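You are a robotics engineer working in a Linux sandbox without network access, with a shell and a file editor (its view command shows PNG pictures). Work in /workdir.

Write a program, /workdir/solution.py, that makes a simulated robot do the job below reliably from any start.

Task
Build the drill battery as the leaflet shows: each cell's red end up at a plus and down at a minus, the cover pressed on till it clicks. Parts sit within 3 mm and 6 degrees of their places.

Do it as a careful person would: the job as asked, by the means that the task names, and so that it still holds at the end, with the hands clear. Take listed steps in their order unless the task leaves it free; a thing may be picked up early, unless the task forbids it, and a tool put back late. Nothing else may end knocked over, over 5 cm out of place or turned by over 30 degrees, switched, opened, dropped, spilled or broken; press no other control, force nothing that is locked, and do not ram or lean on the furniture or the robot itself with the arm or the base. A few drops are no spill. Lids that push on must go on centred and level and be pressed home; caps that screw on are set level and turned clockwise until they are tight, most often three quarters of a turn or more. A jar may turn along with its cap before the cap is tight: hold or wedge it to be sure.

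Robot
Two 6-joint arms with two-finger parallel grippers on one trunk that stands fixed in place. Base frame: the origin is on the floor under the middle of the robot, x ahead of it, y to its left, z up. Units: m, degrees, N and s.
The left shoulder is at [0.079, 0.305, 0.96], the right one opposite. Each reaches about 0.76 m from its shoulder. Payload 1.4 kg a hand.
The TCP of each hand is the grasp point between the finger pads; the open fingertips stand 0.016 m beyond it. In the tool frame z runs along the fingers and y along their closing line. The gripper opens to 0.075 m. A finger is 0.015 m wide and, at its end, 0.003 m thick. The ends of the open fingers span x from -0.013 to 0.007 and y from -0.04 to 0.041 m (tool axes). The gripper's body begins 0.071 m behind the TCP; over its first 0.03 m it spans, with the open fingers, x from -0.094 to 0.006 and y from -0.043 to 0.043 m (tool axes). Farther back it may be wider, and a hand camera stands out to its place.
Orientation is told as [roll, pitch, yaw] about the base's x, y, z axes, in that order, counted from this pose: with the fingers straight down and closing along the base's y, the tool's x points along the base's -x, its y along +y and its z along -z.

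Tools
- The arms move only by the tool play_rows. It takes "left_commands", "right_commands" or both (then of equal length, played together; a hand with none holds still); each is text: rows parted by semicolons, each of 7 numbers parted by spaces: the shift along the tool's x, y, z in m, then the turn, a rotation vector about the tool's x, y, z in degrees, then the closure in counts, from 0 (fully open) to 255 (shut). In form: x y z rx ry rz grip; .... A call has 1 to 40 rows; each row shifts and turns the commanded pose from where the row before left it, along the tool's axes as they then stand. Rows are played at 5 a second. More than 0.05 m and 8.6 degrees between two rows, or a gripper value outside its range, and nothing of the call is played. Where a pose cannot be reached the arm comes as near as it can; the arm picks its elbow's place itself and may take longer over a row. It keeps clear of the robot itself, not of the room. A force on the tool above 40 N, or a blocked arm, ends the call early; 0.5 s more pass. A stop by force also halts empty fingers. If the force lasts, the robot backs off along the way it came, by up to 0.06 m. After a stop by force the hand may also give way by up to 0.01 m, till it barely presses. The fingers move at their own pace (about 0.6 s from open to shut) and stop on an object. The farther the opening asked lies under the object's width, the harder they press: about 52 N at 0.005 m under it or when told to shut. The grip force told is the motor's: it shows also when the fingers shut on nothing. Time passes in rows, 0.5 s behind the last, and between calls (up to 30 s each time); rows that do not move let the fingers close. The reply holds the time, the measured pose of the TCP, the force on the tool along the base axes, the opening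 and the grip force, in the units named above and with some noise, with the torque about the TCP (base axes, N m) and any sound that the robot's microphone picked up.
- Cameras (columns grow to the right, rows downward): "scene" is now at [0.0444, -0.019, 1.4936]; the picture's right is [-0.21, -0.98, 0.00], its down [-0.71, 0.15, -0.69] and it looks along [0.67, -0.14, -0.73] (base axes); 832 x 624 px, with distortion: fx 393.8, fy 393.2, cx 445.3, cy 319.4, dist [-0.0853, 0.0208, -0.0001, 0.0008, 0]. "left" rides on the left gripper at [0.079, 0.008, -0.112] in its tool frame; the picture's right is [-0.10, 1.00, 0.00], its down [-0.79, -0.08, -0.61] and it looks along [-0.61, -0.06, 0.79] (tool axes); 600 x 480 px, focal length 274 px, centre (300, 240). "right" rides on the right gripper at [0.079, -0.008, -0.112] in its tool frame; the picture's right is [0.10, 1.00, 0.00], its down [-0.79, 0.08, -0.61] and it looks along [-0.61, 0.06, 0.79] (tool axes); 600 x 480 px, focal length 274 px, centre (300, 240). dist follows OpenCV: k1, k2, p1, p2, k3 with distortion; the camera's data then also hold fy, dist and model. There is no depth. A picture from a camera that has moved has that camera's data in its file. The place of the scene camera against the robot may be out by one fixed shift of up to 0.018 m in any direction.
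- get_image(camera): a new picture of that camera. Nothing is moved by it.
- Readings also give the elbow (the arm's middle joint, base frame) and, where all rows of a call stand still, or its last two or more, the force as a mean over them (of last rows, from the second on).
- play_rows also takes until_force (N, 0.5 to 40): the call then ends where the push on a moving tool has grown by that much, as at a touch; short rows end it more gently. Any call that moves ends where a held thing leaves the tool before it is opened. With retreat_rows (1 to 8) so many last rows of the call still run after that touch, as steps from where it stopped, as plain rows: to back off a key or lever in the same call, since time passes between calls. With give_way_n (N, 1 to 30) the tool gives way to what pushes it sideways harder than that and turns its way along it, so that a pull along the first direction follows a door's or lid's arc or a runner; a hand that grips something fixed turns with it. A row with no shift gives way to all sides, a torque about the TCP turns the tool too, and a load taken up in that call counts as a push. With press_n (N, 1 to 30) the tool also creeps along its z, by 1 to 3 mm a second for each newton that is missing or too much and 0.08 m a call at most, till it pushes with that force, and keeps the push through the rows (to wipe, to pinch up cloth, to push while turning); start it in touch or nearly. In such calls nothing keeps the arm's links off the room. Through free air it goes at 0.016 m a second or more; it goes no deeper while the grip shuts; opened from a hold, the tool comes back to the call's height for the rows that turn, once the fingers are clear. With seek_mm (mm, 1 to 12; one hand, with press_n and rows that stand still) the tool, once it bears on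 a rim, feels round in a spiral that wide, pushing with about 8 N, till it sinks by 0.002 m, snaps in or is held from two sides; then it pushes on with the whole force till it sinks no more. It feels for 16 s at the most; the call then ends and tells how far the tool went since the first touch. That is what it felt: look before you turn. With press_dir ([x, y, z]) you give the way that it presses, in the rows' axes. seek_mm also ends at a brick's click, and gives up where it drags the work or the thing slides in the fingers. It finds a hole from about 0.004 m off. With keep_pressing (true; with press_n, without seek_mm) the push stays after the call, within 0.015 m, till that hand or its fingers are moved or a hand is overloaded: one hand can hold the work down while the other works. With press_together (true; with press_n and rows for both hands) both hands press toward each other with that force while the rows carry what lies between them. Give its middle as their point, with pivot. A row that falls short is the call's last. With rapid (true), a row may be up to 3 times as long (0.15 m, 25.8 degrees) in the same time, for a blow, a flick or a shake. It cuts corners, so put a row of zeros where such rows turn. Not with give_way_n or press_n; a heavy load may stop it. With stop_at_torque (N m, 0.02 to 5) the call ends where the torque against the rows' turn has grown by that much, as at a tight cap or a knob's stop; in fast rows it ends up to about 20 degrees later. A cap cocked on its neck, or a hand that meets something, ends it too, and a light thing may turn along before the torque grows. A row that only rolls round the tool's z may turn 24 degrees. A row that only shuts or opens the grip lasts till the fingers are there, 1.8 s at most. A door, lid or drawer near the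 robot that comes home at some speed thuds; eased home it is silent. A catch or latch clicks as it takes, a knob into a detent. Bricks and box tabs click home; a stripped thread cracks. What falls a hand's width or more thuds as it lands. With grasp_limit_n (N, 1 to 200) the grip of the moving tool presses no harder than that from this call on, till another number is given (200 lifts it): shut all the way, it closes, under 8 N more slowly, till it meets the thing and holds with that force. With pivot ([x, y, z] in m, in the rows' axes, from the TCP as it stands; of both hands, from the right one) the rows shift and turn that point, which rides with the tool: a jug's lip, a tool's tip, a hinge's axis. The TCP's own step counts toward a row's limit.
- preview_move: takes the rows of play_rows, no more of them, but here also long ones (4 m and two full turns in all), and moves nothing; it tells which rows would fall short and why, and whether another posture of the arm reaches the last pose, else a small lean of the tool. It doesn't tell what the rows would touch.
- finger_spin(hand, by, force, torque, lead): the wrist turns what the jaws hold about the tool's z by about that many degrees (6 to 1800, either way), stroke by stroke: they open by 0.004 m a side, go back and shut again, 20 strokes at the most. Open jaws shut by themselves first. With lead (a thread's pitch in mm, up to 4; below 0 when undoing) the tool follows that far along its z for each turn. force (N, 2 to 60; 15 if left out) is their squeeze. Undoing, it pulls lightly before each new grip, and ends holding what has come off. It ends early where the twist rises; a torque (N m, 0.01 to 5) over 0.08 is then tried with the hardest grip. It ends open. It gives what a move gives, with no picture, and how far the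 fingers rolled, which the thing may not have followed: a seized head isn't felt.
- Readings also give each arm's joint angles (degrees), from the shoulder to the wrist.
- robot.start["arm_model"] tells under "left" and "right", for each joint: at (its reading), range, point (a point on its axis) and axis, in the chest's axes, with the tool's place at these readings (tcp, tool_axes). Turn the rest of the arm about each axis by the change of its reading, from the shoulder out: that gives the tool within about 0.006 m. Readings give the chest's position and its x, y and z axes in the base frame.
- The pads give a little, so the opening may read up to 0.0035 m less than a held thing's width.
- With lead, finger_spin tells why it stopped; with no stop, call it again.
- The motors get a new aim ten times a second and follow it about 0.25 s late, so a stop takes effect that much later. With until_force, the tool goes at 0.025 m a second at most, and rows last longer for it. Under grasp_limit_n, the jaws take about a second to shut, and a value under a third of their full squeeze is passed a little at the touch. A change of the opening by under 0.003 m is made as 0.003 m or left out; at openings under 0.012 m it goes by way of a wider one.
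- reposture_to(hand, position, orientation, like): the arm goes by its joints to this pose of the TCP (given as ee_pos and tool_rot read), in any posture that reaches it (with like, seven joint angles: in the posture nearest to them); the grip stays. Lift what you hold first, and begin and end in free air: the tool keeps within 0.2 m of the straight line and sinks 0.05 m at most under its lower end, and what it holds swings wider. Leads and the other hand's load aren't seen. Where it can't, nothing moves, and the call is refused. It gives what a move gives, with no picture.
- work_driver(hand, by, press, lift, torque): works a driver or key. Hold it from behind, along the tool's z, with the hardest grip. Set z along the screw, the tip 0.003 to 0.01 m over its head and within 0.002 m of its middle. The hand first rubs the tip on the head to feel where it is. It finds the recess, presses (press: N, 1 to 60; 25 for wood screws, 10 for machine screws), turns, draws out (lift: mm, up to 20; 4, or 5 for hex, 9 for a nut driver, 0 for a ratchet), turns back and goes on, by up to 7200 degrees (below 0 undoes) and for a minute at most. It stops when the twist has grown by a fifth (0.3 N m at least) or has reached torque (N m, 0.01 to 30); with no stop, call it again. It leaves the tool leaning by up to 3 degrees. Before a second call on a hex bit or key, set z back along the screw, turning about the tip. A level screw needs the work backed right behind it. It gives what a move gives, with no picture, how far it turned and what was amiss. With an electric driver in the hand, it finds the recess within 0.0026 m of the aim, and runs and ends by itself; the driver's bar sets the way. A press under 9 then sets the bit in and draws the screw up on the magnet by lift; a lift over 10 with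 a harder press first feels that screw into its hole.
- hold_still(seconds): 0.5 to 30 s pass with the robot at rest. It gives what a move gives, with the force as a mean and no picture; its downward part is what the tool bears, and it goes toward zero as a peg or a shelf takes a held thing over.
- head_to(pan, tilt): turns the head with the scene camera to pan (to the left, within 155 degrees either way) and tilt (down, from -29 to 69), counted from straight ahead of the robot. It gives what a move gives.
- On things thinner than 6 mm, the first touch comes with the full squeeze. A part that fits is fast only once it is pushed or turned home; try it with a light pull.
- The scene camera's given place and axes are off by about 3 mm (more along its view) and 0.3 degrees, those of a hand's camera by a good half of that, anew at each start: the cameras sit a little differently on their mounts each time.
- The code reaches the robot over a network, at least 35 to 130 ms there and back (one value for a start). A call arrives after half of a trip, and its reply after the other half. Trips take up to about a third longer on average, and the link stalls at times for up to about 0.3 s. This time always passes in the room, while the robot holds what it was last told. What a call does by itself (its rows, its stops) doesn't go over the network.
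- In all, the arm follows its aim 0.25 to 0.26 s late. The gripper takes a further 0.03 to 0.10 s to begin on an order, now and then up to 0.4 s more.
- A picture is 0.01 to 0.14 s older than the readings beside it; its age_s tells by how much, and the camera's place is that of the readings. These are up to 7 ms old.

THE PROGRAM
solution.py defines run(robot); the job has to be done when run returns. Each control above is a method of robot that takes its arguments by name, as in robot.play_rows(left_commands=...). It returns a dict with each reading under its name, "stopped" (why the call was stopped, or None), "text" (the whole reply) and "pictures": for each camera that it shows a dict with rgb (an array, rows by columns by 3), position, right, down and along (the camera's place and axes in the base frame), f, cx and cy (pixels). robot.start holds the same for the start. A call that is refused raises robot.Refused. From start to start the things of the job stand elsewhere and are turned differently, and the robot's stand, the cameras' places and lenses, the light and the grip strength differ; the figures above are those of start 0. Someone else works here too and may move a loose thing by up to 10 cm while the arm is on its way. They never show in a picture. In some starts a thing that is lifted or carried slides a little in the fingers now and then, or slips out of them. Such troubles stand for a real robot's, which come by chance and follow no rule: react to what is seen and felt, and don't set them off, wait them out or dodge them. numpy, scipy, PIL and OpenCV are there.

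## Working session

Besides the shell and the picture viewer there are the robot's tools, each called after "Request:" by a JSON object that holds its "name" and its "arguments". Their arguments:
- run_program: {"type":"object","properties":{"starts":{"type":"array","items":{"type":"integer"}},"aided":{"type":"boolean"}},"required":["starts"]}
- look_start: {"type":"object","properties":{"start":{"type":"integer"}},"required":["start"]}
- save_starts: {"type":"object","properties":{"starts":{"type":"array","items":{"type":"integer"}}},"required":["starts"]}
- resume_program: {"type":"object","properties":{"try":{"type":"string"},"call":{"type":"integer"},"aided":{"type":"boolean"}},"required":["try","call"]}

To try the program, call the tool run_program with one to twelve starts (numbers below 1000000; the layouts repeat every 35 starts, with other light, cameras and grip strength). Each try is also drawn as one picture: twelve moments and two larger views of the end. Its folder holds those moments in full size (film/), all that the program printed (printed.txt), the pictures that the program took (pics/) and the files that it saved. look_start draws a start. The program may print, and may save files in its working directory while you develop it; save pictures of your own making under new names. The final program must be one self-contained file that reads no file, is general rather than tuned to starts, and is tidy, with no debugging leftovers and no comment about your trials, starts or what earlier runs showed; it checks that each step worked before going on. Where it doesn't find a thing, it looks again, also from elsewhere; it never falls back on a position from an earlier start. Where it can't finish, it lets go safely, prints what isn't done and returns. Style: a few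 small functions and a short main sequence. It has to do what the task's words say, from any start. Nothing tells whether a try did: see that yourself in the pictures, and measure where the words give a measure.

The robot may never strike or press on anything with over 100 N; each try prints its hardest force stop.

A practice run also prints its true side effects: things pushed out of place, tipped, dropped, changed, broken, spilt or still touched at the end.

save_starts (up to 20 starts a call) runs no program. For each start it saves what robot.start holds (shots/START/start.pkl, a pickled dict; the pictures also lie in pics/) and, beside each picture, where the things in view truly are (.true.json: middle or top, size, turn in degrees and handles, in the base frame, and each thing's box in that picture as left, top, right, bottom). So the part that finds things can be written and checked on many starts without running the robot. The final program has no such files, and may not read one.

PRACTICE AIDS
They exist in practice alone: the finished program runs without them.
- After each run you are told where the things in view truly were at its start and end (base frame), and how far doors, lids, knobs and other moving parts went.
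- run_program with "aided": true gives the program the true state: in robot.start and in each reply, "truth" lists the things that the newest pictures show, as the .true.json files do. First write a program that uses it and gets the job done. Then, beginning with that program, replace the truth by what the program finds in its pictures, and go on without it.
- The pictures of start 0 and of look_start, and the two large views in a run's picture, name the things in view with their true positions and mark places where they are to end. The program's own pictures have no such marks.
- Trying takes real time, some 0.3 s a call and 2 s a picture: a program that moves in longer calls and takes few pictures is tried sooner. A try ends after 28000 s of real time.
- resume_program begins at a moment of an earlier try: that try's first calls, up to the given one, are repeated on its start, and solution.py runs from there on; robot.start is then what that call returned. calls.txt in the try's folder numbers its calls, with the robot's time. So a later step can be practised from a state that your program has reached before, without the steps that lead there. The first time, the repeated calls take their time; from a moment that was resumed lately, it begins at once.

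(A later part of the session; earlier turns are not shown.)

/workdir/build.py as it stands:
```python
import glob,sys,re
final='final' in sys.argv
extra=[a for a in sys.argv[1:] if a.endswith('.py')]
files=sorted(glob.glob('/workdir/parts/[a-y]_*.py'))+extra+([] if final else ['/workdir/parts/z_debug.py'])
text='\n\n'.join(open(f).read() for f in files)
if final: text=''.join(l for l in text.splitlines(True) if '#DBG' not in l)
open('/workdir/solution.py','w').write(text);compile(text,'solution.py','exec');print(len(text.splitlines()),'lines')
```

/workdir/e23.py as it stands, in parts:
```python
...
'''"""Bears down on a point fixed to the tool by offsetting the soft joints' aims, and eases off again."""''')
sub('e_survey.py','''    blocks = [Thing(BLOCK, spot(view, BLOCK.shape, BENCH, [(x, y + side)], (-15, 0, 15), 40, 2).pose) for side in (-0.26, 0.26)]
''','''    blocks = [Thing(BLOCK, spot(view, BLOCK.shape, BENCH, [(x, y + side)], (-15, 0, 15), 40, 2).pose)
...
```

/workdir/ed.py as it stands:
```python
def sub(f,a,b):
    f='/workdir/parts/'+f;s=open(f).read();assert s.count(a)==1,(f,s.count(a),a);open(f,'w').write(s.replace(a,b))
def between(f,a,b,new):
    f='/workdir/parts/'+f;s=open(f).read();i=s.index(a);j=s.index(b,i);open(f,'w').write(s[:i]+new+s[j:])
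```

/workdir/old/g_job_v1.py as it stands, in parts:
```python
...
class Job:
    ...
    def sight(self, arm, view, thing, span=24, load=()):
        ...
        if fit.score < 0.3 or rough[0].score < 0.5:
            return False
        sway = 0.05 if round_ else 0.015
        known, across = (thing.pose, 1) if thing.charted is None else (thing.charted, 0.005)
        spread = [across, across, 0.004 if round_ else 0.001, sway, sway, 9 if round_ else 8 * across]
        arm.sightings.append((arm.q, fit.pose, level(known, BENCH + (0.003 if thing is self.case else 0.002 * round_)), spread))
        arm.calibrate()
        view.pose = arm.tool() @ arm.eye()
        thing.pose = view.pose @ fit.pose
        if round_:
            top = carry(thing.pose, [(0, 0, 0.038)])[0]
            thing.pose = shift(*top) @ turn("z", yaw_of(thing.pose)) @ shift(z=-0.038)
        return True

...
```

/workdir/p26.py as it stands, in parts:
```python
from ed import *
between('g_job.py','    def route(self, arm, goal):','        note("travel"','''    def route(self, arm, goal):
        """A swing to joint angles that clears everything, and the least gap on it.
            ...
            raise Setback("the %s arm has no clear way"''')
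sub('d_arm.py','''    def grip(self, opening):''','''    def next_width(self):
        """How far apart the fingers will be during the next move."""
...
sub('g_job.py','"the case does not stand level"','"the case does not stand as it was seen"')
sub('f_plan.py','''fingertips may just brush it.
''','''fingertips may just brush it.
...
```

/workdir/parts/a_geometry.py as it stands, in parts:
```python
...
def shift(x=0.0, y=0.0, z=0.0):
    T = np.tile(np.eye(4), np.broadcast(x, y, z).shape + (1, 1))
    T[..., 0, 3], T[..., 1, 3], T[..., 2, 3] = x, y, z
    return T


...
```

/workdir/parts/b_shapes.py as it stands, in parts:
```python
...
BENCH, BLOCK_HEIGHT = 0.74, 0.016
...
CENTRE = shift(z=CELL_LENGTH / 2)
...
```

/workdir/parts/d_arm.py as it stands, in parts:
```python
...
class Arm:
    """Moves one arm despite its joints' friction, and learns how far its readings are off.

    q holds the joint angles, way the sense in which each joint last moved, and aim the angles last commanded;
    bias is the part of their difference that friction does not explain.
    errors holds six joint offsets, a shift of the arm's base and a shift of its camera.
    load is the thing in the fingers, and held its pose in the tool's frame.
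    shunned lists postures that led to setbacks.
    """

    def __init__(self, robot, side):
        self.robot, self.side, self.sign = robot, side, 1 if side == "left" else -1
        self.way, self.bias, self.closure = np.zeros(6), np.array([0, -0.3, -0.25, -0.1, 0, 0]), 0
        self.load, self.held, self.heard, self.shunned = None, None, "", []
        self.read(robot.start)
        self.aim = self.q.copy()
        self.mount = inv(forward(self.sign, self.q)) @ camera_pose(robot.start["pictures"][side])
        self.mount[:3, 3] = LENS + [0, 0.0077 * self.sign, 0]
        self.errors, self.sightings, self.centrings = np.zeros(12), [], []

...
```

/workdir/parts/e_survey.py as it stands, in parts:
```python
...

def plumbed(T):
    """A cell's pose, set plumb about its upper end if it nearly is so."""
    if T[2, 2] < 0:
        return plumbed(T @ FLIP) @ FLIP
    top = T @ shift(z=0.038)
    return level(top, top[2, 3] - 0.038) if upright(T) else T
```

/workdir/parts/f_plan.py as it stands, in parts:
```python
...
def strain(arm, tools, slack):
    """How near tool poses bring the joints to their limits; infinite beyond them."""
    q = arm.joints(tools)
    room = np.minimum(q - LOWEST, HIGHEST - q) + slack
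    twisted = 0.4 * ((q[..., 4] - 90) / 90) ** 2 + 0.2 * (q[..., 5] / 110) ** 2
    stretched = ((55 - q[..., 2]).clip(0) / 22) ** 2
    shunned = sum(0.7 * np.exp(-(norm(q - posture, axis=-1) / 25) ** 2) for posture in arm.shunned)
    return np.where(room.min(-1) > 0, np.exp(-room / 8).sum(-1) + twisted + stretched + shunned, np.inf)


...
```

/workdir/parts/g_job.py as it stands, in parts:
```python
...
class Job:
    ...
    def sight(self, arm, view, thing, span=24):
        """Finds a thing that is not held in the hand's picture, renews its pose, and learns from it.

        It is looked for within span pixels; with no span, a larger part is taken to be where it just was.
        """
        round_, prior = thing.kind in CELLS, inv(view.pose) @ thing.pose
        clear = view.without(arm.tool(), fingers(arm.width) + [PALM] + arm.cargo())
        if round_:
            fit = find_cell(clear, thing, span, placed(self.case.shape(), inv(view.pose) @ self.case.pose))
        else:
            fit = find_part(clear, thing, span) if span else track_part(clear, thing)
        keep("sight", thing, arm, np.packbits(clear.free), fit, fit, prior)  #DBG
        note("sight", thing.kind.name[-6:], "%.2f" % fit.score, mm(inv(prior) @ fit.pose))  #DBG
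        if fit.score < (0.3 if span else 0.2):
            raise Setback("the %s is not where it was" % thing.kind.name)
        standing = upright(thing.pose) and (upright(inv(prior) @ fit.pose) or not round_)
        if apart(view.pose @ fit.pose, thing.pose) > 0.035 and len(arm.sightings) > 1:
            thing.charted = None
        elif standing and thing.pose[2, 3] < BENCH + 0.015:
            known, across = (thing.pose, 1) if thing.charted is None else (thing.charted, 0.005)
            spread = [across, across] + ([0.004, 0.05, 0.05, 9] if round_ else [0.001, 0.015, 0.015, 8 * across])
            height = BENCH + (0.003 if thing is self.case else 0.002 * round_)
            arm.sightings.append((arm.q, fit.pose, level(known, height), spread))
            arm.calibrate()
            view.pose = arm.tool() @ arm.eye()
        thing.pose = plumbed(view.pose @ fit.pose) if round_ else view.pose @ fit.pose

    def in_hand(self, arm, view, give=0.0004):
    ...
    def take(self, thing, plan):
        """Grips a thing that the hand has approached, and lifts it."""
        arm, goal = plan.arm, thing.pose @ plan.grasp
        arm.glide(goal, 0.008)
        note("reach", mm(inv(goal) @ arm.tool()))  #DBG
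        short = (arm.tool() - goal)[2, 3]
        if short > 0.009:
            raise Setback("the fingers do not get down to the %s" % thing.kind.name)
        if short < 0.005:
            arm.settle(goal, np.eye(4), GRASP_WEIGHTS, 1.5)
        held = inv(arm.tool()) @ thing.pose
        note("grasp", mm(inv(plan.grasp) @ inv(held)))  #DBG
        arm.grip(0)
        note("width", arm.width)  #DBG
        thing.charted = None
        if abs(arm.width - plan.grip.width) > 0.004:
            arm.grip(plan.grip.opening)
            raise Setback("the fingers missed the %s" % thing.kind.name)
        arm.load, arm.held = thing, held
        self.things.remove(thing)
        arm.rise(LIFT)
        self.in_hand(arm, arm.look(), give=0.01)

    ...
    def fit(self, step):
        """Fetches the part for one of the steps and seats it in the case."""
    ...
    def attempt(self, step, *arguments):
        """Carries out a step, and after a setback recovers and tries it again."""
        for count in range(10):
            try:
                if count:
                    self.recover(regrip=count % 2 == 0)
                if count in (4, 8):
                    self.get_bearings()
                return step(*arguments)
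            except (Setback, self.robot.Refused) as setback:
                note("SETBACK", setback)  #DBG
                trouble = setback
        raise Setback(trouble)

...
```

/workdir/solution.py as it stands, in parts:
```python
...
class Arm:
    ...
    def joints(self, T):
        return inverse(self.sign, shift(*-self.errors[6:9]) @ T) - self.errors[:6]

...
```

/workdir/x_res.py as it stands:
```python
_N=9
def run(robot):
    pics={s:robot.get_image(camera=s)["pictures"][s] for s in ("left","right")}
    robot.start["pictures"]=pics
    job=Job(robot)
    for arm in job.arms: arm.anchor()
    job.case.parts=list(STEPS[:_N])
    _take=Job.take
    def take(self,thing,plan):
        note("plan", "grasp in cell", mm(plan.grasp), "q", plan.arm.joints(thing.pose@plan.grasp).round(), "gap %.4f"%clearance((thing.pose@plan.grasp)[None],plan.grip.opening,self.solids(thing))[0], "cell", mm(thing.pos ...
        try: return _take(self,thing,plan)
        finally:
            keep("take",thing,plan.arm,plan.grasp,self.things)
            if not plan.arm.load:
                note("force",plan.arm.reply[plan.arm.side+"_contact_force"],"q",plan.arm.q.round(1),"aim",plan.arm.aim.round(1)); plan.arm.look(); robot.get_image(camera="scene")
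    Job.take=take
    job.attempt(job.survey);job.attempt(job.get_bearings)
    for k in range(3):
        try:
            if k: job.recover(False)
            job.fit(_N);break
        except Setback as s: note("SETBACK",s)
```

View /workdir/v/a.png

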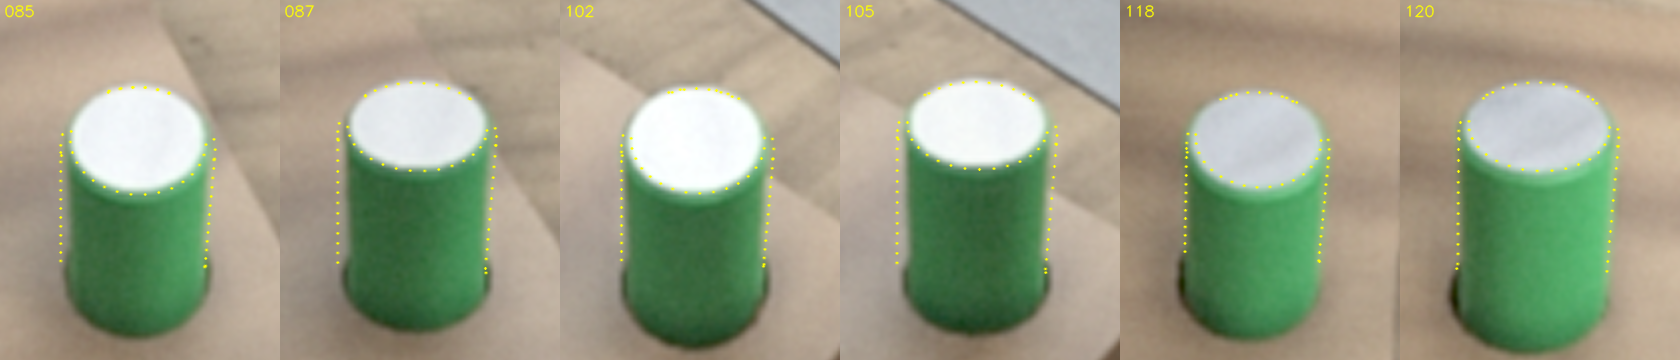

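```bash
cd /workdir && python - <<'E'
from ed import *
sub('e_survey.py','''def plumbed(T):''','''def steadied(view, T):
    """A standing cell's pose, slid along the line of sight some way towards the height at which it would stand.

    Its size in the picture tells its distance only roughly.
    """
    ray, over = (T @ CENTRE - view.pose)[:3, 3], T[2, 3] - BENCH - 0.002
    return shift(*-0.4 * over * ray / ray[2]) @ T if abs(over) < 0.012 else T


def plumbed(T):''')
sub('g_job.py','''        thing.pose = plumbed(view.pose @ fit.pose) if round_ else view.pose @ fit.pose
''','''        thing.pose = view.pose @ fit.pose
        if round_:
            thing.pose = plumbed(steadied(view, thing.pose) if standing else thing.pose)
''')
sub('d_arm.py','''    shunned lists postures that led to setbacks.''','''    shunned lists postures that led to setbacks, and wariness is what it costs to take one of them again.''')
sub('d_arm.py','''        self.load, self.held, self.heard, self.shunned = None, None, "", []
''','''        self.load, self.held, self.heard, self.shunned, self.wariness = None, None, "", [], 0
''')
sub('f_plan.py','''    shunned = sum(0.7 * np.exp(''','''    shunned = sum(arm.wariness * np.exp(''')
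sub('g_job.py','''        """Carries out a step, and after a setback recovers and tries it again."""
        for count in range(10):
''','''        """Carries out a step; after each setback it recovers, and is keener to try it in another posture."""
        for count in range(10):
            for arm in self.arms:
                arm.wariness = 0.7 * max(count, 1)
''')
E
sed -i 's/^    for k in range(3):$/    for k in range(0):/' x_res.py && echo '    job.attempt(job.fit,_N);job.attempt(job.park,job.arms)' >> x_res.py && sed -i 's/ plan.arm.look(); robot.get_image(camera="scene")//' x_res.py && python build.py x_res.py && awk 'length>120 && !/#DBG/' parts/[a-y]_*.py
```

```text
1592 lines
```

Request:
{"name": "resume_program", "arguments": {"try": "035_start260", "call": 330, "aided": true}}

```text
start 260: the program ran to its end; ended at 1152 s after 125 calls; force stops 0; side effects: none; picture: runs/038_start260/film.png
truly, at the start (base frame, m): battery case middle [0.409, 0.051, 0.771], turned 124.0 degrees; battery cell middle [0.274, 0.321, 0.761], turned 57.0 degrees; battery cell middle [0.375, 0.23, 0.765], turned 90.0 degrees; battery cell middle [0.375, 0.175, 0.765], turned 90.0 degrees; battery cell middle [0.327, 0.344, 0.761], turned -27.0 degrees; battery cell middle [0.539, 0.307, 0.761], turned -80.0 degrees; battery cell middle [0.383, -0.191, 0.765], turned 92.0 degrees; battery cell middle [0.385, -0.246, 0.765], turned 92.0 degrees; battery cell middle [0.386, -0.301, 0.765], turned 92.0 degrees; battery cell middle [0.443, -0.189, 0.765], turned 92.0 degrees; battery cell middle [0.533, -0.273, 0.761], turned -155.0 degrees; link board middle [0.254, 0.098, 0.765], turned -86.0 degrees; battery cover middle [0.287, -0.139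, 0.77], turned -78.0 degrees; cell block middle [0.405, 0.23, 0.748], turned -90.0 degrees; cell block middle [0.415, -0.245, 0.748], turned -88.0 degrees; leaflet middle [0.621, 0.016, 0.873], turned -86.0 degrees
truly, at the end (base frame, m): battery case middle [0.409, 0.051, 0.771], turned 124.0 degrees; battery cell middle [0.405, 0.079, 0.768], turned 83.0 degrees; battery cell middle [0.426, 0.003, 0.768], turned 75.0 degrees; battery cell middle [0.398, 0.044, 0.768], turned 48.0 degrees; battery cell middle [0.412, 0.024, 0.768], turned -97.0 degrees; battery cell middle [0.384, 0.066, 0.768], turned -93.0 degrees; battery cell middle [0.433, 0.037, 0.768], turned 122.0 degrees; battery cell middle [0.42, 0.058, 0.768], turned 37.0 degrees; battery cell middle [0.371, 0.086, 0.768], turned 155.0 degrees; battery cell middle [0.392, 0.099, 0.768], turned -68.0 degrees; battery cell middle [0.447, 0.016, 0.768], turned -136.0 degrees; link board middle [0.254, 0.098, 0.765], turned -86.0 degrees; battery cover middle [0.291, -0.139, 0.77], turned -79.0 degrees; punch box middle [0.18, -0.59, 0.748], turned -4.0 degrees; brown mailer left inner wall middle [0.198, -0.692, 0.741], turned to -0.0 degrees (shut 90.0, open 0.0); brown mailer left wall top middle [0.198, -0.724, 0.741], turned to -0.0 degrees (shut 90.0, open 0.0)
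truly, parts that move: brown mailer left inner wall turns from 90 (shut) to 0 (open) degrees: -0 at the start, -0 to -0 on the way, -0 at the end; brown mailer left wall top turns from 90 (shut) to 0 (open) degrees: -0 at the start, -0 to -0 on the way, -0 at the end
```

```bash
cd /workdir && cp old/v27/solution_final.py solution.py; cut -c1-250 runs/038_start260/notes.txt | grep "==\|SETB\|plan\|reach\|inspect\|set down\|width"
```

```text
[20 759] == take cell with its red end up right cost 5.4 0.022 tilt 130 [ 375.7 -130.8  785.    90.  -155.9    0. ] [399.9 -50.1 754.2 -12.6 -91.1 -35.8]
[23 786] == take cell with its red end up right cost 3.8 0.022 tilt 50 [ 387.6 -138.7  754.   -91.3   48.7   89.4] [353.8 -11.7 743.    0.    0.   14.2]
[27 806] plan grasp in cell [ -6.1   0.   43.1   0.  130.    0. ] q [ 54.  58.  92.  49. 130. -59.] gap -0.0019 cell [ 385.8 -137.7  750.1  -94.    50.    87.6] tool [ 363.4 -100.6  754.6  132.4  -77.    53.5]
[28 808] reach [ 25.6  -5.8 -31.   -0.2   3.6  -4. ]
[28 808] SETBACK the fingers do not get down to the cell with its red end up
[33 822] == take cell with its red end up right cost 5.5 0.022 tilt 130 [ 374.4 -127.3  785.    90.  -155.9    0. ] [400.6 -46.9 754.2 -12.6 -91.1 -35.7]
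[36 847] == take cell with its red end up right cost 4.3 0.022 tilt 50 [ 388.8 -136.6  752.8  -90.6   51.3   93. ] [354.4  -8.6 743.    0.    0.   14.3]
[40 866] plan grasp in cell [ -6.1   0.   43.1   0.  130.    0. ] q [ 53.  58.  90.  53. 128. -61.] gap 0.0008 cell [ 385.2 -138.6  751.   -92.8   53.1   90.7] tool [ 362.9 -101.4  755.9  132.   -74.3   49.7]
[41 869] reach [ 23.2  -1.8 -26.4  -1.    2.7  -3.5]
[41 869] SETBACK the fingers do not get down to the cell with its red end up
[46 882] == take cell with its red end up right cost 6.8 0.022 tilt 130 [ 375.9 -129.4  785.    90.  -155.9    0. ] [342.7 -72.5 754.2  90.2 -52.8  90.2]
[49 907] == take cell with its red end up right cost 5.5 0.022 tilt 55 [ 389.1 -138.1  753.7  -91.8   45.3   87.5] [354.2 -10.3 743.    0.    0.   14.3]
[53 926] plan grasp in cell [ -6.6   0.   42.6   0.  125.    0. ] q [ 52.  50. 101.  39. 123. -64.] gap 0.0006 cell [ 386.5 -137.8  749.   -90.7   45.    87.9] tool [ 364.3 -101.8  757.   139.9  -83.1   46.5]
[54 928] reach [ 16.1   0.3 -23.   -1.8   1.7  -2.5]
[54 928] SETBACK the fingers do not get down to the cell with its red end up
[59 940] == take cell with its red end up right cost 7.2 0.022 tilt 130 [ 376.1 -130.8  785.     0.  -180.     0. ] [370.7 -99.5 754.2  93.  -39.2  79.7]
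[62 965] SETBACK the cell with its red end up is not where it was
[81 1033] == take cell with its red end up right cost 5.3 0.022 tilt 130 [ 374.4 -127.3  785.   109.6 -142.8    0. ] [370.5 -73.9 754.2 -12.6 -91.1 -35.7]
[84 1059] == take cell with its red end up right cost 6.4 0.022 tilt 50 [ 387.8 -137.7  752.4  -49.5  -76.7  -39.6] [352.3 -35.9 743.    0.    0.  -60.7]
[88 1080] plan grasp in cell [   6.1    0.    26.6   -0.  -130.    -0. ] q [ 40.  47.  94.  56. 128. 103.] gap 0.0018 cell [ 384.7 -144.9  755.3  -51.2  -77.2  -40.3] tool [ 371.9 -121.6  761.3   68.8  127.7  -34.7]
[89 1082] reach [-2.2 -1.3 -0.3  0.1 -0.4 -0.2]
[90 1083] width 0.021
[96 1095] set down [-1.2  1.7 14.1 -1.3  1.5 -0.6]
[98 1098] == take cell with its red end up left cost 1.2 0.022 tilt 15 [353.2 -34.1 757.1   0.2   2.  -31.3] [395.2 105.3 762.8   0.    0.    4.2]
[104 1114] plan grasp in cell [ -2.1   0.   45.7   0.  165.    0. ] q [49. 43. 88. 34. 95. 15.] gap 0.0171 cell [359.  -31.7 744.6   0.    0.  -31.4] tool [357.3 -30.6 790.3  44.7 159.3  -5.9]
[105 1116] reach [-0.5 -0.3 -0.8 -0.1  0.2  0.1]
[106 1117] width 0.021
[124 1144] inspect end up [0.83 0.39 0.56 0.33]
```

```bash
cd /workdir && python - <<'E'
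from ed import *
sub('g_job.py','''        if short > 0.009:
''','''        if short > 0.009:
            arm.shunned.append(arm.joints(goal))
''')
E
python build.py final && mkdir -p old/v28 && cp parts/*.py old/v28/ && cp solution.py old/v28/solution_final.py && md5sum solution.py && diff old/v27/solution_final.py solution.py; grep -n "note(\|keep(\|trace(\|truth\|open(" solution.py; python -m pyflakes solution.py 2>&1 | head -3; ls runs | sed 's/.*start//' | sort -n | uniq | tail -22 | tr '\n' ' '; ls shots | sort -n | tail -3
```

```text
1495 lines
953cf8dc6461e1eefb0856a860eda23b  solution.py
485c485
<     shunned lists postures that led to setbacks.
---
>     shunned lists postures that led to setbacks, and wariness is what it costs to take one of them again.
491c491
<         self.load, self.held, self.heard, self.shunned = None, None, "", []
---
>         self.load, self.held, self.heard, self.shunned, self.wariness = None, None, "", [], 0
809a810,818
> def steadied(view, T):
>     """A standing cell's pose, slid along the line of sight some way towards the height at which it would stand.
> 
>     Its size in the picture tells its distance only roughly.
>     """
>     ray, over = (T @ CENTRE - view.pose)[:3, 3], T[2, 3] - BENCH - 0.002
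>     return shift(*-0.4 * over * ray / ray[2]) @ T if abs(over) < 0.012 else T
> 
> 
896c905
<     shunned = sum(0.7 * np.exp(-(norm(q - posture, axis=-1) / 25) ** 2) for posture in arm.shunned)
---
>     shunned = sum(arm.wariness * np.exp(-(norm(q - posture, axis=-1) / 25) ** 2) for posture in arm.shunned)
1110c1119,1121
<         thing.pose = plumbed(view.pose @ fit.pose) if round_ else view.pose @ fit.pose
---
>         thing.pose = view.pose @ fit.pose
>         if round_:
>             thing.pose = plumbed(steadied(view, thing.pose) if standing else thing.pose)
1244a1256
>             arm.shunned.append(arm.joints(goal))
1448c1460
<         """Carries out a step, and after a setback recovers and tries it again."""
---
>         """Carries out a step; after each setback it recovers, and is keener to try it in another posture."""
1449a1462,1463
>             for arm in self.arms:
>                 arm.wariness = 0.7 * max(count, 1)
python3.13: No module named pyflakes
145 147 149 154 157 159 162 230 231 232 233 237 245 247 251 253 255 256 257 258 260 261 17
18
19
```

Request:
{"name": "run_program", "arguments": {"starts": [351,353,354,355,357,359,364,367,368,369]}}

```text
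start 351: the program ran to its end; ended at 579 s after 340 calls; force stops 0; side effects: none; picture: runs/039_start351/film.png
truly, at the start (base frame, m): battery case middle [0.46, -0.039, 0.771], turned -61.0 degrees; battery cell middle [0.475, 0.235, 0.765], turned 90.0 degrees; battery cell middle [0.475, 0.18, 0.765], turned 90.0 degrees; battery cell middle [0.475, 0.125, 0.765], turned 90.0 degrees; battery cell middle [0.501, 0.302, 0.761], turned -107.0 degrees; battery cell middle [0.682, 0.202, 0.761], turned 165.0 degrees; battery cell middle [0.491, -0.299, 0.765], turned 86.0 degrees; battery cell middle [0.487, -0.353, 0.765], turned 86.0 degrees; battery cell middle [0.483, -0.408, 0.765], turned 86.0 degrees; battery cell middle [0.551, -0.303, 0.765], turned 86.0 degrees; battery cell middle [0.618, -0.335, 0.761], turned 170.0 degrees; link board middle [0.364, 0.25, 0.765], turned 68.0 degrees; battery cover middle [0.375, -0.269, 0.77], turned 65.0 degrees; punch box middle [0.28, -0.64, 0.748], turned -4.0 degrees; brown mailer left inner wall middle [0.298, -0.742, 0.741], turned to -0.0 degrees (shut 90.0, open 0.0); brown mailer left wall top middle [0.298, -0.774, 0.741], turned to -0.0 degrees (shut 90.0, open 0.0)
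truly, at the end (base frame, m): battery case middle [0.466, -0.007, 0.771], turned 74.0 degrees; battery cell middle [0.44, -0.051, 0.768], turned -162.0 degrees; battery cell middle [0.447, -0.028, 0.768], turned 176.0 degrees; battery cell middle [0.454, -0.004, 0.768], turned 175.0 degrees; battery cell middle [0.468, 0.044, 0.768], turned 139.0 degrees; battery cell middle [0.461, 0.02, 0.768], turned -130.0 degrees; link board middle [0.466, -0.007, 0.815], turned 74.0 degrees; battery cover middle [0.466, -0.007, 0.796], turned 74.0 degrees; punch box middle [0.28, -0.64, 0.748], turned -4.0 degrees; brown mailer left inner wall middle [0.298, -0.742, 0.741], turned to -0.0 degrees (shut 90.0, open 0.0); small grindstone middle [0.44, 0.675, 0.748], turned -90.0 degrees; brown mailer left wall top middle [0.298, -0.774, 0.741], turned to -0.0 degrees (shut 90.0, open 0.0); hand crank middle [0.54, 0.611, 0.79], turned 90.0 degrees; cell block middle [0.516, -0.355, 0.748], turned -94.0 degrees; brown mailer left outer wall middle [0.298, -0.807, 0.741], turned to -0.0 degrees (shut 90.0, open 0.0); brown mailer left front ear middle [0.223, -0.82, 0.741], turned to -0.0 degrees (shut 90.0, open 0.0)
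truly, parts that move: brown mailer left inner wall turns from 90 (shut) to 0 (open) degrees: -0 at the start, -0 to -0 on the way, -0 at the end; brown mailer left wall top turns from 90 (shut) to 0 (open) degrees: -0 at the start, -0 to -0 on the way, -0 at the end; brown mailer left outer wall turns from 90 (shut) to 0 (open) degrees: -0 at the start, -0 to -0 on the way, -0 at the end; brown mailer left front ear turns from 90 (shut) to 0 (open) degrees: -0 at the start, -0 to -0 on the way, -0 at the end

start 353: the program ran to its end; ended at 675 s after 393 calls; force stops 0; side effects: none; picture: runs/039_start353/film.png
truly, at the start (base frame, m): battery case middle [0.584, -0.016, 0.771], turned 111.0 degrees; battery cell middle [0.483, 0.317, 0.761], turned 49.0 degrees; battery cell middle [0.514, 0.195, 0.765], turned 91.0 degrees; battery cell middle [0.515, 0.14, 0.765], turned 91.0 degrees; battery cell middle [0.742, 0.233, 0.761], turned -146.0 degrees; battery cell middle [0.642, 0.124, 0.761], turned -64.0 degrees; battery cell middle [0.494, -0.282, 0.765], turned 81.0 degrees; battery cell middle [0.388, -0.301, 0.761], turned 80.0 degrees; battery cell middle [0.477, -0.391, 0.765], turned 81.0 degrees; battery cell middle [0.554, -0.292, 0.765], turned 81.0 degrees; battery cell middle [0.545, -0.346, 0.765], turned 81.0 degrees; link board middle [0.427, 0.064, 0.765], turned 80.0 degrees; battery cover middle [0.42, -0.153, 0.77], turned -95.0 degrees; punch box middle [0.33, -0.64, 0.748], turned -4.0 degrees; brown mailer left inner wall middle [0.348, -0.742, 0.741], turned to -0.0 degrees (shut 90.0, open 0.0); brown mailer left wall top middle [0.348, -0.774, 0.741], turned to -0.0 degrees (shut 90.0, open 0.0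)
truly, at the end (base frame, m): battery case middle [0.532, -0.12, 0.771], turned 47.0 degrees; battery cell middle [0.508, -0.166, 0.768], turned 24.0 degrees; battery cell middle [0.558, -0.111, 0.768], turned 89.0 degrees; battery cell middle [0.525, -0.147, 0.768], turned 61.0 degrees; battery cell middle [0.576, -0.092, 0.768], turned 139.0 degrees; battery cell middle [0.542, -0.129, 0.768], turned -139.0 degrees; battery cell middle [0.523, -0.112, 0.768], turned 130.0 degrees; battery cell middle [0.506, -0.13, 0.768], turned 129.0 degrees; battery cell middle [0.489, -0.149, 0.768], turned 173.0 degrees; battery cell middle [0.54, -0.094, 0.768], turned 125.0 degrees; link board middle [0.533, -0.12, 0.815], turned 47.0 degrees; battery cover middle [0.532, -0.12, 0.796], turned 47.0 degrees; punch box middle [0.33, -0.64, 0.748], turned -4.0 degrees; brown mailer left inner wall middle [0.348, -0.742, 0.741], turned to -0.0 degrees (shut 90.0, open 0.0); brown mailer left wall top middle [0.348, -0.774, 0.741], turned to -0.0 degrees (shut 90.0, open 0.0); small grindstone middle [0.49, 0.675, 0.748], turned -90.0 degrees
truly, parts that move: brown mailer left inner wall turns from 90 (shut) to 0 (open) degrees: -0 at the start, -0 to -0 on the way, -0 at the end; brown mailer left wall top turns from 90 (shut) to 0 (open) degrees: -0 at the start, -0 to -0 on the way, -0 at the end

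start 354: the program ran to its end; ended at 641 s after 364 calls; force stops 0; side effects: none; picture: runs/039_start354/film.png
truly, at the start (base frame, m): battery case middle [0.431, -0.091, 0.771], turned -26.0 degrees; battery cell middle [0.449, 0.267, 0.761], turned 51.0 degrees; battery cell middle [0.467, 0.15, 0.765], turned 93.0 degrees; battery cell middle [0.47, 0.095, 0.765], turned 93.0 degrees; battery cell middle [0.626, 0.243, 0.761], turned 130.0 degrees; battery cell middle [0.676, 0.195, 0.761], turned 67.0 degrees; battery cell middle [0.499, -0.339, 0.765], turned 85.0 degrees; battery cell middle [0.494, -0.393, 0.765], turned 85.0 degrees; battery cell middle [0.489, -0.448, 0.765], turned 85.0 degrees; battery cell middle [0.559, -0.344, 0.765], turned 85.0 degrees; battery cell middle [0.554, -0.399, 0.765], turned 85.0 degrees; link board middle [0.354, 0.186, 0.765], turned 109.0 degrees; battery cover middle [0.374, -0.28, 0.77], turned -96.0 degrees; small grindstone middle [0.44, 0.625, 0.748], turned -90.0 degrees; cell block middle [0.524, -0.396, 0.748], turned -95.0 degrees; cell block middle [0.497, 0.151, 0.748], turned -87.0 degrees
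truly, at the end (base frame, m): battery case middle [0.429, -0.091, 0.771], turned -26.0 degrees; battery cell middle [0.412, -0.069, 0.768], turned 30.0 degrees; battery cell middle [0.389, -0.058, 0.767], turned 111.0 degrees; battery cell middle [0.457, -0.09, 0.769], turned 76.0 degrees; battery cell middle [0.434, -0.08, 0.769], turned 59.0 degrees; battery cell middle [0.479, -0.102, 0.77], turned 49.0 degrees; link board middle [0.427, -0.091, 0.815], turned -26.0 degrees; battery cover middle [0.428, -0.091, 0.796], turned -26.0 degrees; punch box middle [0.28, -0.69, 0.748], turned -4.0 degrees; small grindstone middle [0.44, 0.625, 0.748], turned -90.0 degrees; hand crank middle [0.54, 0.561, 0.79], turned 90.0 degrees; brown mailer left inner wall middle [0.298, -0.792, 0.741], turned to -0.0 degrees (shut 90.0, open 0.0); cell block middle [0.522, -0.397, 0.748], turned -95.0 degrees; tool rest middle [0.54, 0.642, 0.786], turned -90.0 degrees; brown mailer left wall top middle [0.298, -0.824, 0.741], turned to -0.0 degrees (shut 90.0, open 0.0); spacer pillar middle [0.54, 0.695, 0.79], turned -90.0 degrees
truly, parts that move: brown mailer left inner wall turns from 90 (shut) to 0 (open) degrees: -0 at the start, -0 to -0 on the way, -0 at the end; brown mailer left wall top turns from 90 (shut) to 0 (open) degrees: -0 at the start, -0 to -0 on the way, -0 at the end

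start 355: the program ran to its end; ended at 568 s after 317 calls; force stops 0; side effects: none; picture: runs/039_start355/film.png
truly, at the start (base frame, m): battery case middle [0.399, -0.048, 0.771], turned -69.0 degrees; battery cell middle [0.459, 0.275, 0.761], turned 66.0 degrees; battery cell middle [0.371, 0.16, 0.765], turned 91.0 degrees; battery cell middle [0.372, 0.105, 0.765], turned 91.0 degrees; battery cell middle [0.507, 0.183, 0.761], turned -108.0 degrees; battery cell middle [0.595, 0.132, 0.761], turned -128.0 degrees; battery cell middle [0.423, -0.293, 0.765], turned 81.0 degrees; battery cell middle [0.414, -0.347, 0.765], turned 81.0 degrees; battery cell middle [0.406, -0.402, 0.765], turned 81.0 degrees; battery cell middle [0.482, -0.302, 0.765], turned 81.0 degrees; battery cell middle [0.474, -0.356, 0.765], turned 81.0 degrees; link board middle [0.265, 0.15, 0.765], turned 120.0 degrees; battery cover middle [0.298, -0.314, 0.77], turned -79.0 degrees; hand crank middle [0.44, 0.561, 0.79], turned 90.0 degrees; cell block middle [0.444, -0.352, 0.748], turned -99.0 degrees; cell block middle [0.401, 0.161, 0.748], turned -89.0 degrees
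truly, at the end (base frame, m): battery case middle [0.399, -0.048, 0.771], turned -69.0 degrees; battery cell middle [0.406, -0.099, 0.768], turned -75.0 degrees; battery cell middle [0.387, -0.052, 0.768], turned 147.0 degrees; battery cell middle [0.396, -0.076, 0.768], turned 148.0 degrees; battery cell middle [0.378, -0.029, 0.768], turned 147.0 degrees; battery cell middle [0.37, -0.005, 0.768], turned 146.0 degrees; link board middle [0.399, -0.048, 0.815], turned -69.0 degrees; battery cover middle [0.399, -0.048, 0.796], turned -69.0 degrees; hand crank middle [0.44, 0.561, 0.79], turned 90.0 degrees; punch box middle [0.18, -0.69, 0.748], turned -4.0 degrees; cell block middle [0.443, -0.352, 0.748], turned -99.0 degrees; peg block middle [0.44, 0.65, 0.758], turned -90.0 degrees; brown mailer left inner wall middle [0.198, -0.792, 0.741], turned to -0.0 degrees (shut 90.0, open 0.0); brown mailer left wall top middle [0.198, -0.824, 0.741], turned to -0.0 degrees (shut 90.0, open 0.0)
truly, parts that move: brown mailer left inner wall turns from 90 (shut) to 0 (open) degrees: -0 at the start, -0 to -0 on the way, -0 at the end; brown mailer left wall top turns from 90 (shut) to 0 (open) degrees: -0 at the start, -0 to -0 on the way, -0 at the end

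start 357: the program ran to its end; ended at 621 s after 374 calls; force stops 0; side effects: none; picture: runs/039_start357/film.png
truly, at the start (base frame, m): battery case middle [0.491, 0.067, 0.771], turned -70.0 degrees; battery cell middle [0.43, 0.373, 0.761], turned 160.0 degrees; battery cell middle [0.425, 0.28, 0.765], turned 90.0 degrees; battery cell middle [0.425, 0.225, 0.765], turned 90.0 degrees; battery cell middle [0.668, 0.305, 0.761], turned 25.0 degrees; battery cell middle [0.567, 0.286, 0.761], turned -163.0 degrees; battery cell middle [0.411, -0.206, 0.765], turned 98.0 degrees; battery cell middle [0.419, -0.26, 0.765], turned 98.0 degrees; battery cell middle [0.426, -0.315, 0.765], turned 98.0 degrees; battery cell middle [0.47, -0.198, 0.765], turned 98.0 degrees; battery cell middle [0.566, -0.219, 0.761], turned -58.0 degrees; link board middle [0.33, 0.172, 0.765], turned 111.0 degrees; battery cover middle [0.318, -0.158, 0.77], turned -81.0 degrees; punch box middle [0.23, -0.54, 0.748], turned -4.0 degrees; brown mailer left inner wall middle [0.248, -0.642, 0.741], turned to -0.0 degrees (shut 90.0, open 0.0); brown mailer left wall top middle [0.248, -0.674, 0.741], turned to -0.0 degrees (shut 90.0, open 0.0)
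truly, at the end (base frame, m): battery case middle [0.435, -0.023, 0.771], turned 2.0 degrees; battery cell middle [0.459, -0.009, 0.768], turned 142.0 degrees; battery cell middle [0.484, -0.009, 0.768], turned 78.0 degrees; battery cell middle [0.384, -0.011, 0.768], turned 130.0 degrees; battery cell middle [0.409, -0.011, 0.768], turned 105.0 degrees; battery cell middle [0.434, -0.01, 0.768], turned 94.0 degrees; link board middle [0.435, -0.022, 0.815], turned 2.0 degrees; battery cover middle [0.435, -0.023, 0.796], turned 2.0 degrees; punch box middle [0.23, -0.54, 0.748], turned -4.0 degrees; brown mailer left inner wall middle [0.248, -0.642, 0.741], turned to -0.0 degrees (shut 90.0, open 0.0); brown mailer left wall top middle [0.248, -0.674, 0.741], turned to -0.0 degrees (shut 90.0, open 0.0); brown mailer left outer wall middle [0.248, -0.707, 0.741], turned to -0.0 degrees (shut 90.0, open 0.0); brown mailer left front ear middle [0.173, -0.72, 0.741], turned to -0.0 degrees (shut 90.0, open 0.0); brown mailer left back ear middle [0.323, -0.72, 0.741], turned to 0.0 degrees (shut 90.0, open 0.0); brown mailer left lid wing middle [0.4, -0.727, 0.741], turned to 0.0 degrees (shut 90.0, open 0.0); cell block middle [0.454, 0.28, 0.748], turned -90.0 degrees
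truly, parts that move: brown mailer left inner wall turns from 90 (shut) to 0 (open) degrees: -0 at the start, -0 to -0 on the way, -0 at the end; brown mailer left wall top turns from 90 (shut) to 0 (open) degrees: -0 at the start, -0 to -0 on the way, -0 at the end; brown mailer left back ear turns from 90 (shut) to 0 (open) degrees: 0 at the start, 0 to 0 on the way, 0 at the end; brown mailer left outer wall turns from 90 (shut) to 0 (open) degrees: -0 at the start, -0 to -0 on the way, -0 at the end; brown mailer left front ear turns from 90 (shut) to 0 (open) degrees: -0 at the start, -0 to -0 on the way, -0 at the end; brown mailer left lid wing turns from 90 (shut) to 0 (open) degrees: 0 at the start, 0 to 0 on the way, 0 at the end

start 359: the program ran to its end; ended at 599 s after 348 calls; force stops 0; side effects: none; picture: runs/039_start359/film.png
truly, at the start (base frame, m): battery case middle [0.508, 0.038, 0.771], turned 50.0 degrees; battery cell middle [0.474, 0.33, 0.765], turned 87.0 degrees; battery cell middle [0.472, 0.275, 0.765], turned 87.0 degrees; battery cell middle [0.469, 0.22, 0.765], turned 87.0 degrees; battery cell middle [0.57, 0.302, 0.761], turned -36.0 degrees; battery cell middle [0.625, 0.235, 0.761], turned 25.0 degrees; battery cell middle [0.475, -0.155, 0.765], turned 90.0 degrees; battery cell middle [0.475, -0.21, 0.765], turned 90.0 degrees; battery cell middle [0.475, -0.265, 0.765], turned 90.0 degrees; battery cell middle [0.535, -0.155, 0.765], turned 90.0 degrees; battery cell middle [0.598, -0.238, 0.761], turned -12.0 degrees; link board middle [0.373, 0.295, 0.765], turned 94.0 degrees; battery cover middle [0.362, -0.103, 0.77], turned -90.0 degrees; punch box middle [0.28, -0.54, 0.748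], turned -4.0 degrees; brown mailer left inner wall middle [0.298, -0.642, 0.741], turned to -0.0 degrees (shut 90.0, open 0.0); brown mailer left wall top middle [0.298, -0.674, 0.741], turned to -0.0 degrees (shut 90.0, open 0.0)
truly, at the end (base frame, m): battery case middle [0.489, -0.022, 0.771], turned 1.0 degrees; battery cell middle [0.464, -0.009, 0.768], turned 67.0 degrees; battery cell middle [0.488, -0.009, 0.768], turned 91.0 degrees; battery cell middle [0.538, -0.008, 0.768], turned 74.0 degrees; battery cell middle [0.513, -0.009, 0.768], turned -35.0 degrees; battery cell middle [0.439, -0.01, 0.768], turned 126.0 degrees; link board middle [0.489, -0.022, 0.815], turned 1.0 degrees; battery cover middle [0.489, -0.022, 0.796], turned 1.0 degrees; punch box middle [0.28, -0.54, 0.748], turned -4.0 degrees; brown mailer left inner wall middle [0.298, -0.642, 0.741], turned to -0.0 degrees (shut 90.0, open 0.0); brown mailer left wall top middle [0.298, -0.674, 0.741], turned to -0.0 degrees (shut 90.0, open 0.0); brown mailer left front ear middle [0.223, -0.72, 0.741], turned to -0.0 degrees (shut 90.0, open 0.0); brown mailer left outer wall middle [0.298, -0.707, 0.741], turned to -0.0 degrees (shut 90.0, open 0.0); brown mailer left back ear middle [0.373, -0.72, 0.741], turned to 0.0 degrees (shut 90.0, open 0.0); brown mailer front wall middle [0.221, -0.815, 0.741], turned to 0.0 degrees (shut 90.0, open 0.0); brown mailer left lid wing middle [0.45, -0.727, 0.741], turned to 0.0 degrees (shut 90.0, open 0.0)
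truly, parts that move: brown mailer left inner wall turns from 90 (shut) to 0 (open) degrees: -0 at the start, -0 to -0 on the way, -0 at the end; brown mailer left wall top turns from 90 (shut) to 0 (open) degrees: -0 at the start, -0 to -0 on the way, -0 at the end; brown mailer left front ear turns from 90 (shut) to 0 (open) degrees: -0 at the start, -0 to -0 on the way, -0 at the end; brown mailer left outer wall turns from 90 (shut) to 0 (open) degrees: -0 at the start, -0 to -0 on the way, -0 at the end; brown mailer left back ear turns from 90 (shut) to 0 (open) degrees: 0 at the start, 0 to 0 on the way, 0 at the end; brown mailer front wall turns from 90 (shut) to 0 (open) degrees: 0 at the start, 0 to 0 on the way, 0 at the end; brown mailer left lid wing turns from 90 (shut) to 0 (open) degrees: 0 at the start, 0 to 0 on the way, 0 at the end

start 364: the program ran to its end; ended at 650 s after 346 calls; force stops 0; side effects: none; picture: runs/039_start364/film.png
truly, at the start (base frame, m): battery case middle [0.433, -0.066, 0.771], turned -118.0 degrees; battery cell middle [0.291, 0.1, 0.761], turned -24.0 degrees; battery cell middle [0.375, 0.13, 0.765], turned 90.0 degrees; battery cell middle [0.375, 0.075, 0.765], turned 90.0 degrees; battery cell middle [0.328, 0.249, 0.761], turned 71.0 degrees; battery cell middle [0.651, 0.094, 0.761], turned -45.0 degrees; battery cell middle [0.367, -0.351, 0.765], turned 93.0 degrees; battery cell middle [0.37, -0.406, 0.765], turned 93.0 degrees; battery cell middle [0.373, -0.461, 0.765], turned 93.0 degrees; battery cell middle [0.427, -0.348, 0.765], turned 93.0 degrees; battery cell middle [0.488, -0.312, 0.761], turned -7.0 degrees; link board middle [0.283, -0.146, 0.765], turned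 -75.0 degrees; battery cover middle [0.274, -0.349, 0.77], turned -93.0 degrees; cell block middle [0.4, -0.404, 0.748], turned -87.0 degrees; cell block middle [0.405, 0.13, 0.748], turned -90.0 degrees; leaflet middle [0.627, -0.16, 0.873], turned -90.0 degrees
truly, at the end (base frame, m): battery case middle [0.386, -0.137, 0.771], turned -96.0 degrees; battery cell middle [0.396, -0.163, 0.768], turned 0.0 degrees; battery cell middle [0.371, -0.161, 0.768], turned 57.0 degrees; battery cell middle [0.376, -0.111, 0.768], turned 68.0 degrees; battery cell middle [0.374, -0.136, 0.768], turned 34.0 degrees; battery cell middle [0.369, -0.186, 0.768], turned -53.0 degrees; battery cell middle [0.398, -0.138, 0.768], turned -157.0 degrees; battery cell middle [0.401, -0.113, 0.768], turned -137.0 degrees; battery cell middle [0.404, -0.088, 0.768], turned 86.0 degrees; battery cell middle [0.393, -0.188, 0.768], turned -149.0 degrees; link board middle [0.386, -0.137, 0.815], turned -96.0 degrees; battery cover middle [0.386, -0.137, 0.796], turned -96.0 degrees; small grindstone middle [0.34, 0.625, 0.748], turned -90.0 degrees; cell block middle [0.399, -0.404, 0.748], turned -87.0 degrees; hand crank middle [0.44, 0.561, 0.79], turned 90.0 degrees; punch box middle [0.18, -0.69, 0.748], turned -4.0 degrees

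start 367: the program ran to its end; ended at 1478 s after 600 calls; force stops 0; side effects: none; picture: runs/039_start367/film.png
truly, at the start (base frame, m): battery case middle [0.537, 0.025, 0.771], turned -164.0 degrees; battery cell middle [0.398, 0.379, 0.761], turned 107.0 degrees; battery cell middle [0.515, 0.285, 0.765], turned 90.0 degrees; battery cell middle [0.515, 0.23, 0.765], turned 90.0 degrees; battery cell middle [0.559, 0.425, 0.761], turned 179.0 degrees; battery cell middle [0.657, 0.39, 0.761], turned 35.0 degrees; battery cell middle [0.519, -0.154, 0.765], turned 90.0 degrees; battery cell middle [0.519, -0.209, 0.765], turned 90.0 degrees; battery cell middle [0.519, -0.264, 0.765], turned 90.0 degrees; battery cell middle [0.579, -0.154, 0.765], turned 90.0 degrees; battery cell middle [0.778, -0.197, 0.761], turned -113.0 degrees; link board middle [0.42, 0.246, 0.765], turned 77.0 degrees; battery cover middle [0.418, -0.164, 0.77], turned -99.0 degrees; punch box middle [0.33, -0.54, 0.748], turned -4.0 degrees; brown mailer left inner wall middle [0.348, -0.642, 0.741], turned to -0.0 degrees (shut 90.0, open 0.0); brown mailer left wall top middle [0.348, -0.674, 0.741], turned to -0.0 degrees (shut 90.0, open 0.0)
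truly, at the end (base frame, m): battery case middle [0.512, 0.064, 0.771], turned -104.0 degrees; battery cell middle [0.512, 0.116, 0.768], turned 107.0 degrees; battery cell middle [0.537, 0.109, 0.768], turned 34.0 degrees; battery cell middle [0.525, 0.06, 0.768], turned 28.0 degrees; battery cell middle [0.531, 0.085, 0.768], turned 87.0 degrees; battery cell middle [0.5, 0.066, 0.768], turned -41.0 degrees; battery cell middle [0.513, 0.012, 0.768], turned 151.0 degrees; battery cell middle [0.519, 0.037, 0.768], turned 173.0 degrees; battery cell middle [0.506, 0.091, 0.768], turned 122.0 degrees; battery cell middle [0.494, 0.042, 0.768], turned 106.0 degrees; battery cell middle [0.488, 0.019, 0.768], turned -111.0 degrees; link board middle [0.42, 0.246, 0.765], turned 77.0 degrees; battery cover middle [0.418, -0.164, 0.77], turned -99.0 degrees; punch box middle [0.33, -0.54, 0.748], turned -4.0 degrees; brown mailer left inner wall middle [0.348, -0.642, 0.741], turned to -0.0 degrees (shut 90.0, open 0.0); brown mailer left wall top middle [0.348, -0.674, 0.741], turned to -0.0 degrees (shut 90.0, open 0.0)
truly, parts that move: brown mailer left inner wall turns from 90 (shut) to 0 (open) degrees: -0 at the start, -0 to -0 on the way, -0 at the end; brown mailer left wall top turns from 90 (shut) to 0 (open) degrees: -0 at the start, -0 to -0 on the way, -0 at the end; brown mailer left front ear turns from 90 (shut) to 0 (open) degrees: -0 at the start, -0 to -0 on the way, -0 at the end
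Stopped because the link board cannot be fetched. Still to be fitted: {'link board': 1, 'cover': 1}.

start 368: the program ran to its end; ended at 610 s after 339 calls; force stops 0; side effects: none; picture: runs/039_start368/film.png
truly, at the start (base frame, m): battery case middle [0.384, -0.053, 0.771], turned -85.0 degrees; battery cell middle [0.371, 0.359, 0.761], turned 129.0 degrees; battery cell middle [0.341, 0.225, 0.765], turned 82.0 degrees; battery cell middle [0.333, 0.171, 0.765], turned 82.0 degrees; battery cell middle [0.457, 0.35, 0.761], turned -77.0 degrees; battery cell middle [0.486, 0.177, 0.761], turned 93.0 degrees; battery cell middle [0.414, -0.244, 0.765], turned 89.0 degrees; battery cell middle [0.329, -0.288, 0.761], turned -131.0 degrees; battery cell middle [0.412, -0.354, 0.765], turned 89.0 degrees; battery cell middle [0.474, -0.244, 0.765], turned 89.0 degrees; battery cell middle [0.473, -0.299, 0.765], turned 89.0 degrees; link board middle [0.256, 0.268, 0.765], turned 92.0 degrees; battery cover middle [0.271, -0.092, 0.77], turned 111.0 degrees; cell block middle [0.443, -0.299, 0.748], turned -91.0 degrees; cell block middle [0.371, 0.221, 0.748], turned -98.0 degrees; leaflet middle [0.626, -0.037, 0.873], turned -91.0 degrees
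truly, at the end (base frame, m): battery case middle [0.389, 0.048, 0.771], turned -29.0 degrees; link board middle [0.39, 0.048, 0.815], turned -29.0 degrees; battery cover middle [0.389, 0.048, 0.796], turned -29.0 degrees; punch box middle [0.18, -0.59, 0.748], turned -4.0 degrees; brown mailer left inner wall middle [0.198, -0.692, 0.741], turned to -0.0 degrees (shut 90.0, open 0.0); hand crank middle [0.44, 0.661, 0.79], turned 90.0 degrees; brown mailer left wall top middle [0.198, -0.724, 0.741], turned to -0.0 degrees (shut 90.0, open 0.0); small grindstone middle [0.34, 0.725, 0.748], turned -90.0 degrees; brown mailer left outer wall middle [0.198, -0.757, 0.741], turned to -0.0 degrees (shut 90.0, open 0.0); cell block middle [0.441, -0.299, 0.748], turned -91.0 degrees; tool rest middle [0.44, 0.742, 0.786], turned -90.0 degrees; brown mailer left back ear middle [0.273, -0.77, 0.741], turned to 0.0 degrees (shut 90.0, open 0.0); brown mailer left front ear middle [0.123, -0.77, 0.741], turned to -0.0 degrees (shut 90.0, open 0.0); cell block middle [0.371, 0.221, 0.748], turned -98.0 degrees; brown mailer left lid wing middle [0.35, -0.777, 0.741], turned to 0.0 degrees (shut 90.0, open 0.0); peg block middle [0.44, 0.75, 0.758], turned -90.0 degrees
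truly, parts that move: brown mailer left inner wall turns from 90 (shut) to 0 (open) degrees: -0 at the start, -0 to -0 on the way, -0 at the end; brown mailer left wall top turns from 90 (shut) to 0 (open) degrees: -0 at the start, -0 to -0 on the way, -0 at the end; brown mailer left outer wall turns from 90 (shut) to 0 (open) degrees: -0 at the start, -0 to -0 on the way, -0 at the end; brown mailer left back ear turns from 90 (shut) to 0 (open) degrees: 0 at the start, 0 to 0 on the way, 0 at the end; brown mailer left front ear turns from 90 (shut) to 0 (open) degrees: -0 at the start, -0 to -0 on the way, -0 at the end; brown mailer left lid wing turns from 90 (shut) to 0 (open) degrees: 0 at the start, 0 to 0 on the way, 0 at the end

start 369: the program ran to its end; ended at 680 s after 390 calls; force stops 0; side effects: none; picture: runs/039_start369/film.png
truly, at the start (base frame, m): battery case middle [0.541, -0.089, 0.771], turned 78.0 degrees; battery cell middle [0.486, 0.224, 0.761], turned -56.0 degrees; battery cell middle [0.475, 0.13, 0.765], turned 90.0 degrees; battery cell middle [0.475, 0.075, 0.765], turned 90.0 degrees; battery cell middle [0.685, 0.156, 0.761], turned 39.0 degrees; battery cell middle [0.67, 0.1, 0.761], turned -108.0 degrees; battery cell middle [0.477, -0.298, 0.765], turned 91.0 degrees; battery cell middle [0.438, -0.369, 0.761], turned 146.0 degrees; battery cell middle [0.479, -0.408, 0.765], turned 91.0 degrees; battery cell middle [0.537, -0.297, 0.765], turned 91.0 degrees; battery cell middle [0.651, -0.426, 0.761], turned -126.0 degrees; link board middle [0.379, -0.021, 0.765], turned 71.0 degrees; battery cover middle [0.367, -0.328, 0.77], turned -95.0 degrees; punch box middle [0.28, -0.69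, 0.748], turned -4.0 degrees; small grindstone middle [0.44, 0.625, 0.748], turned -90.0 degrees; brown mailer left inner wall middle [0.298, -0.792, 0.741], turned to -0.0 degrees (shut 90.0, open 0.0)
truly, at the end (base frame, m): battery case middle [0.485, -0.174, 0.771], turned 28.0 degrees; battery cell middle [0.447, -0.208, 0.768], turned -72.0 degrees; battery cell middle [0.468, -0.197, 0.768], turned 27.0 degrees; battery cell middle [0.491, -0.185, 0.768], turned 6.0 degrees; battery cell middle [0.535, -0.162, 0.768], turned -64.0 degrees; battery cell middle [0.435, -0.187, 0.768], turned 151.0 degrees; battery cell middle [0.457, -0.175, 0.768], turned -169.0 degrees; battery cell middle [0.479, -0.163, 0.768], turned 135.0 degrees; battery cell middle [0.523, -0.139, 0.768], turned 108.0 degrees; link board middle [0.485, -0.174, 0.815], turned 28.0 degrees; battery cover middle [0.485, -0.174, 0.796], turned 28.0 degrees; punch box middle [0.28, -0.69, 0.748], turned -4.0 degrees; small grindstone middle [0.44, 0.625, 0.748], turned -90.0 degrees; brown mailer left inner wall middle [0.298, -0.792, 0.741], turned to -0.0 degrees (shut 90.0, open 0.0); hand crank middle [0.54, 0.561, 0.79], turned 90.0 degrees; cell block middle [0.507, -0.352, 0.748], turned -89.0 degrees
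truly, parts that move: brown mailer left inner wall turns from 90 (shut) to 0 (open) degrees: -0 at the start, -0 to -0 on the way, -0 at the end
```

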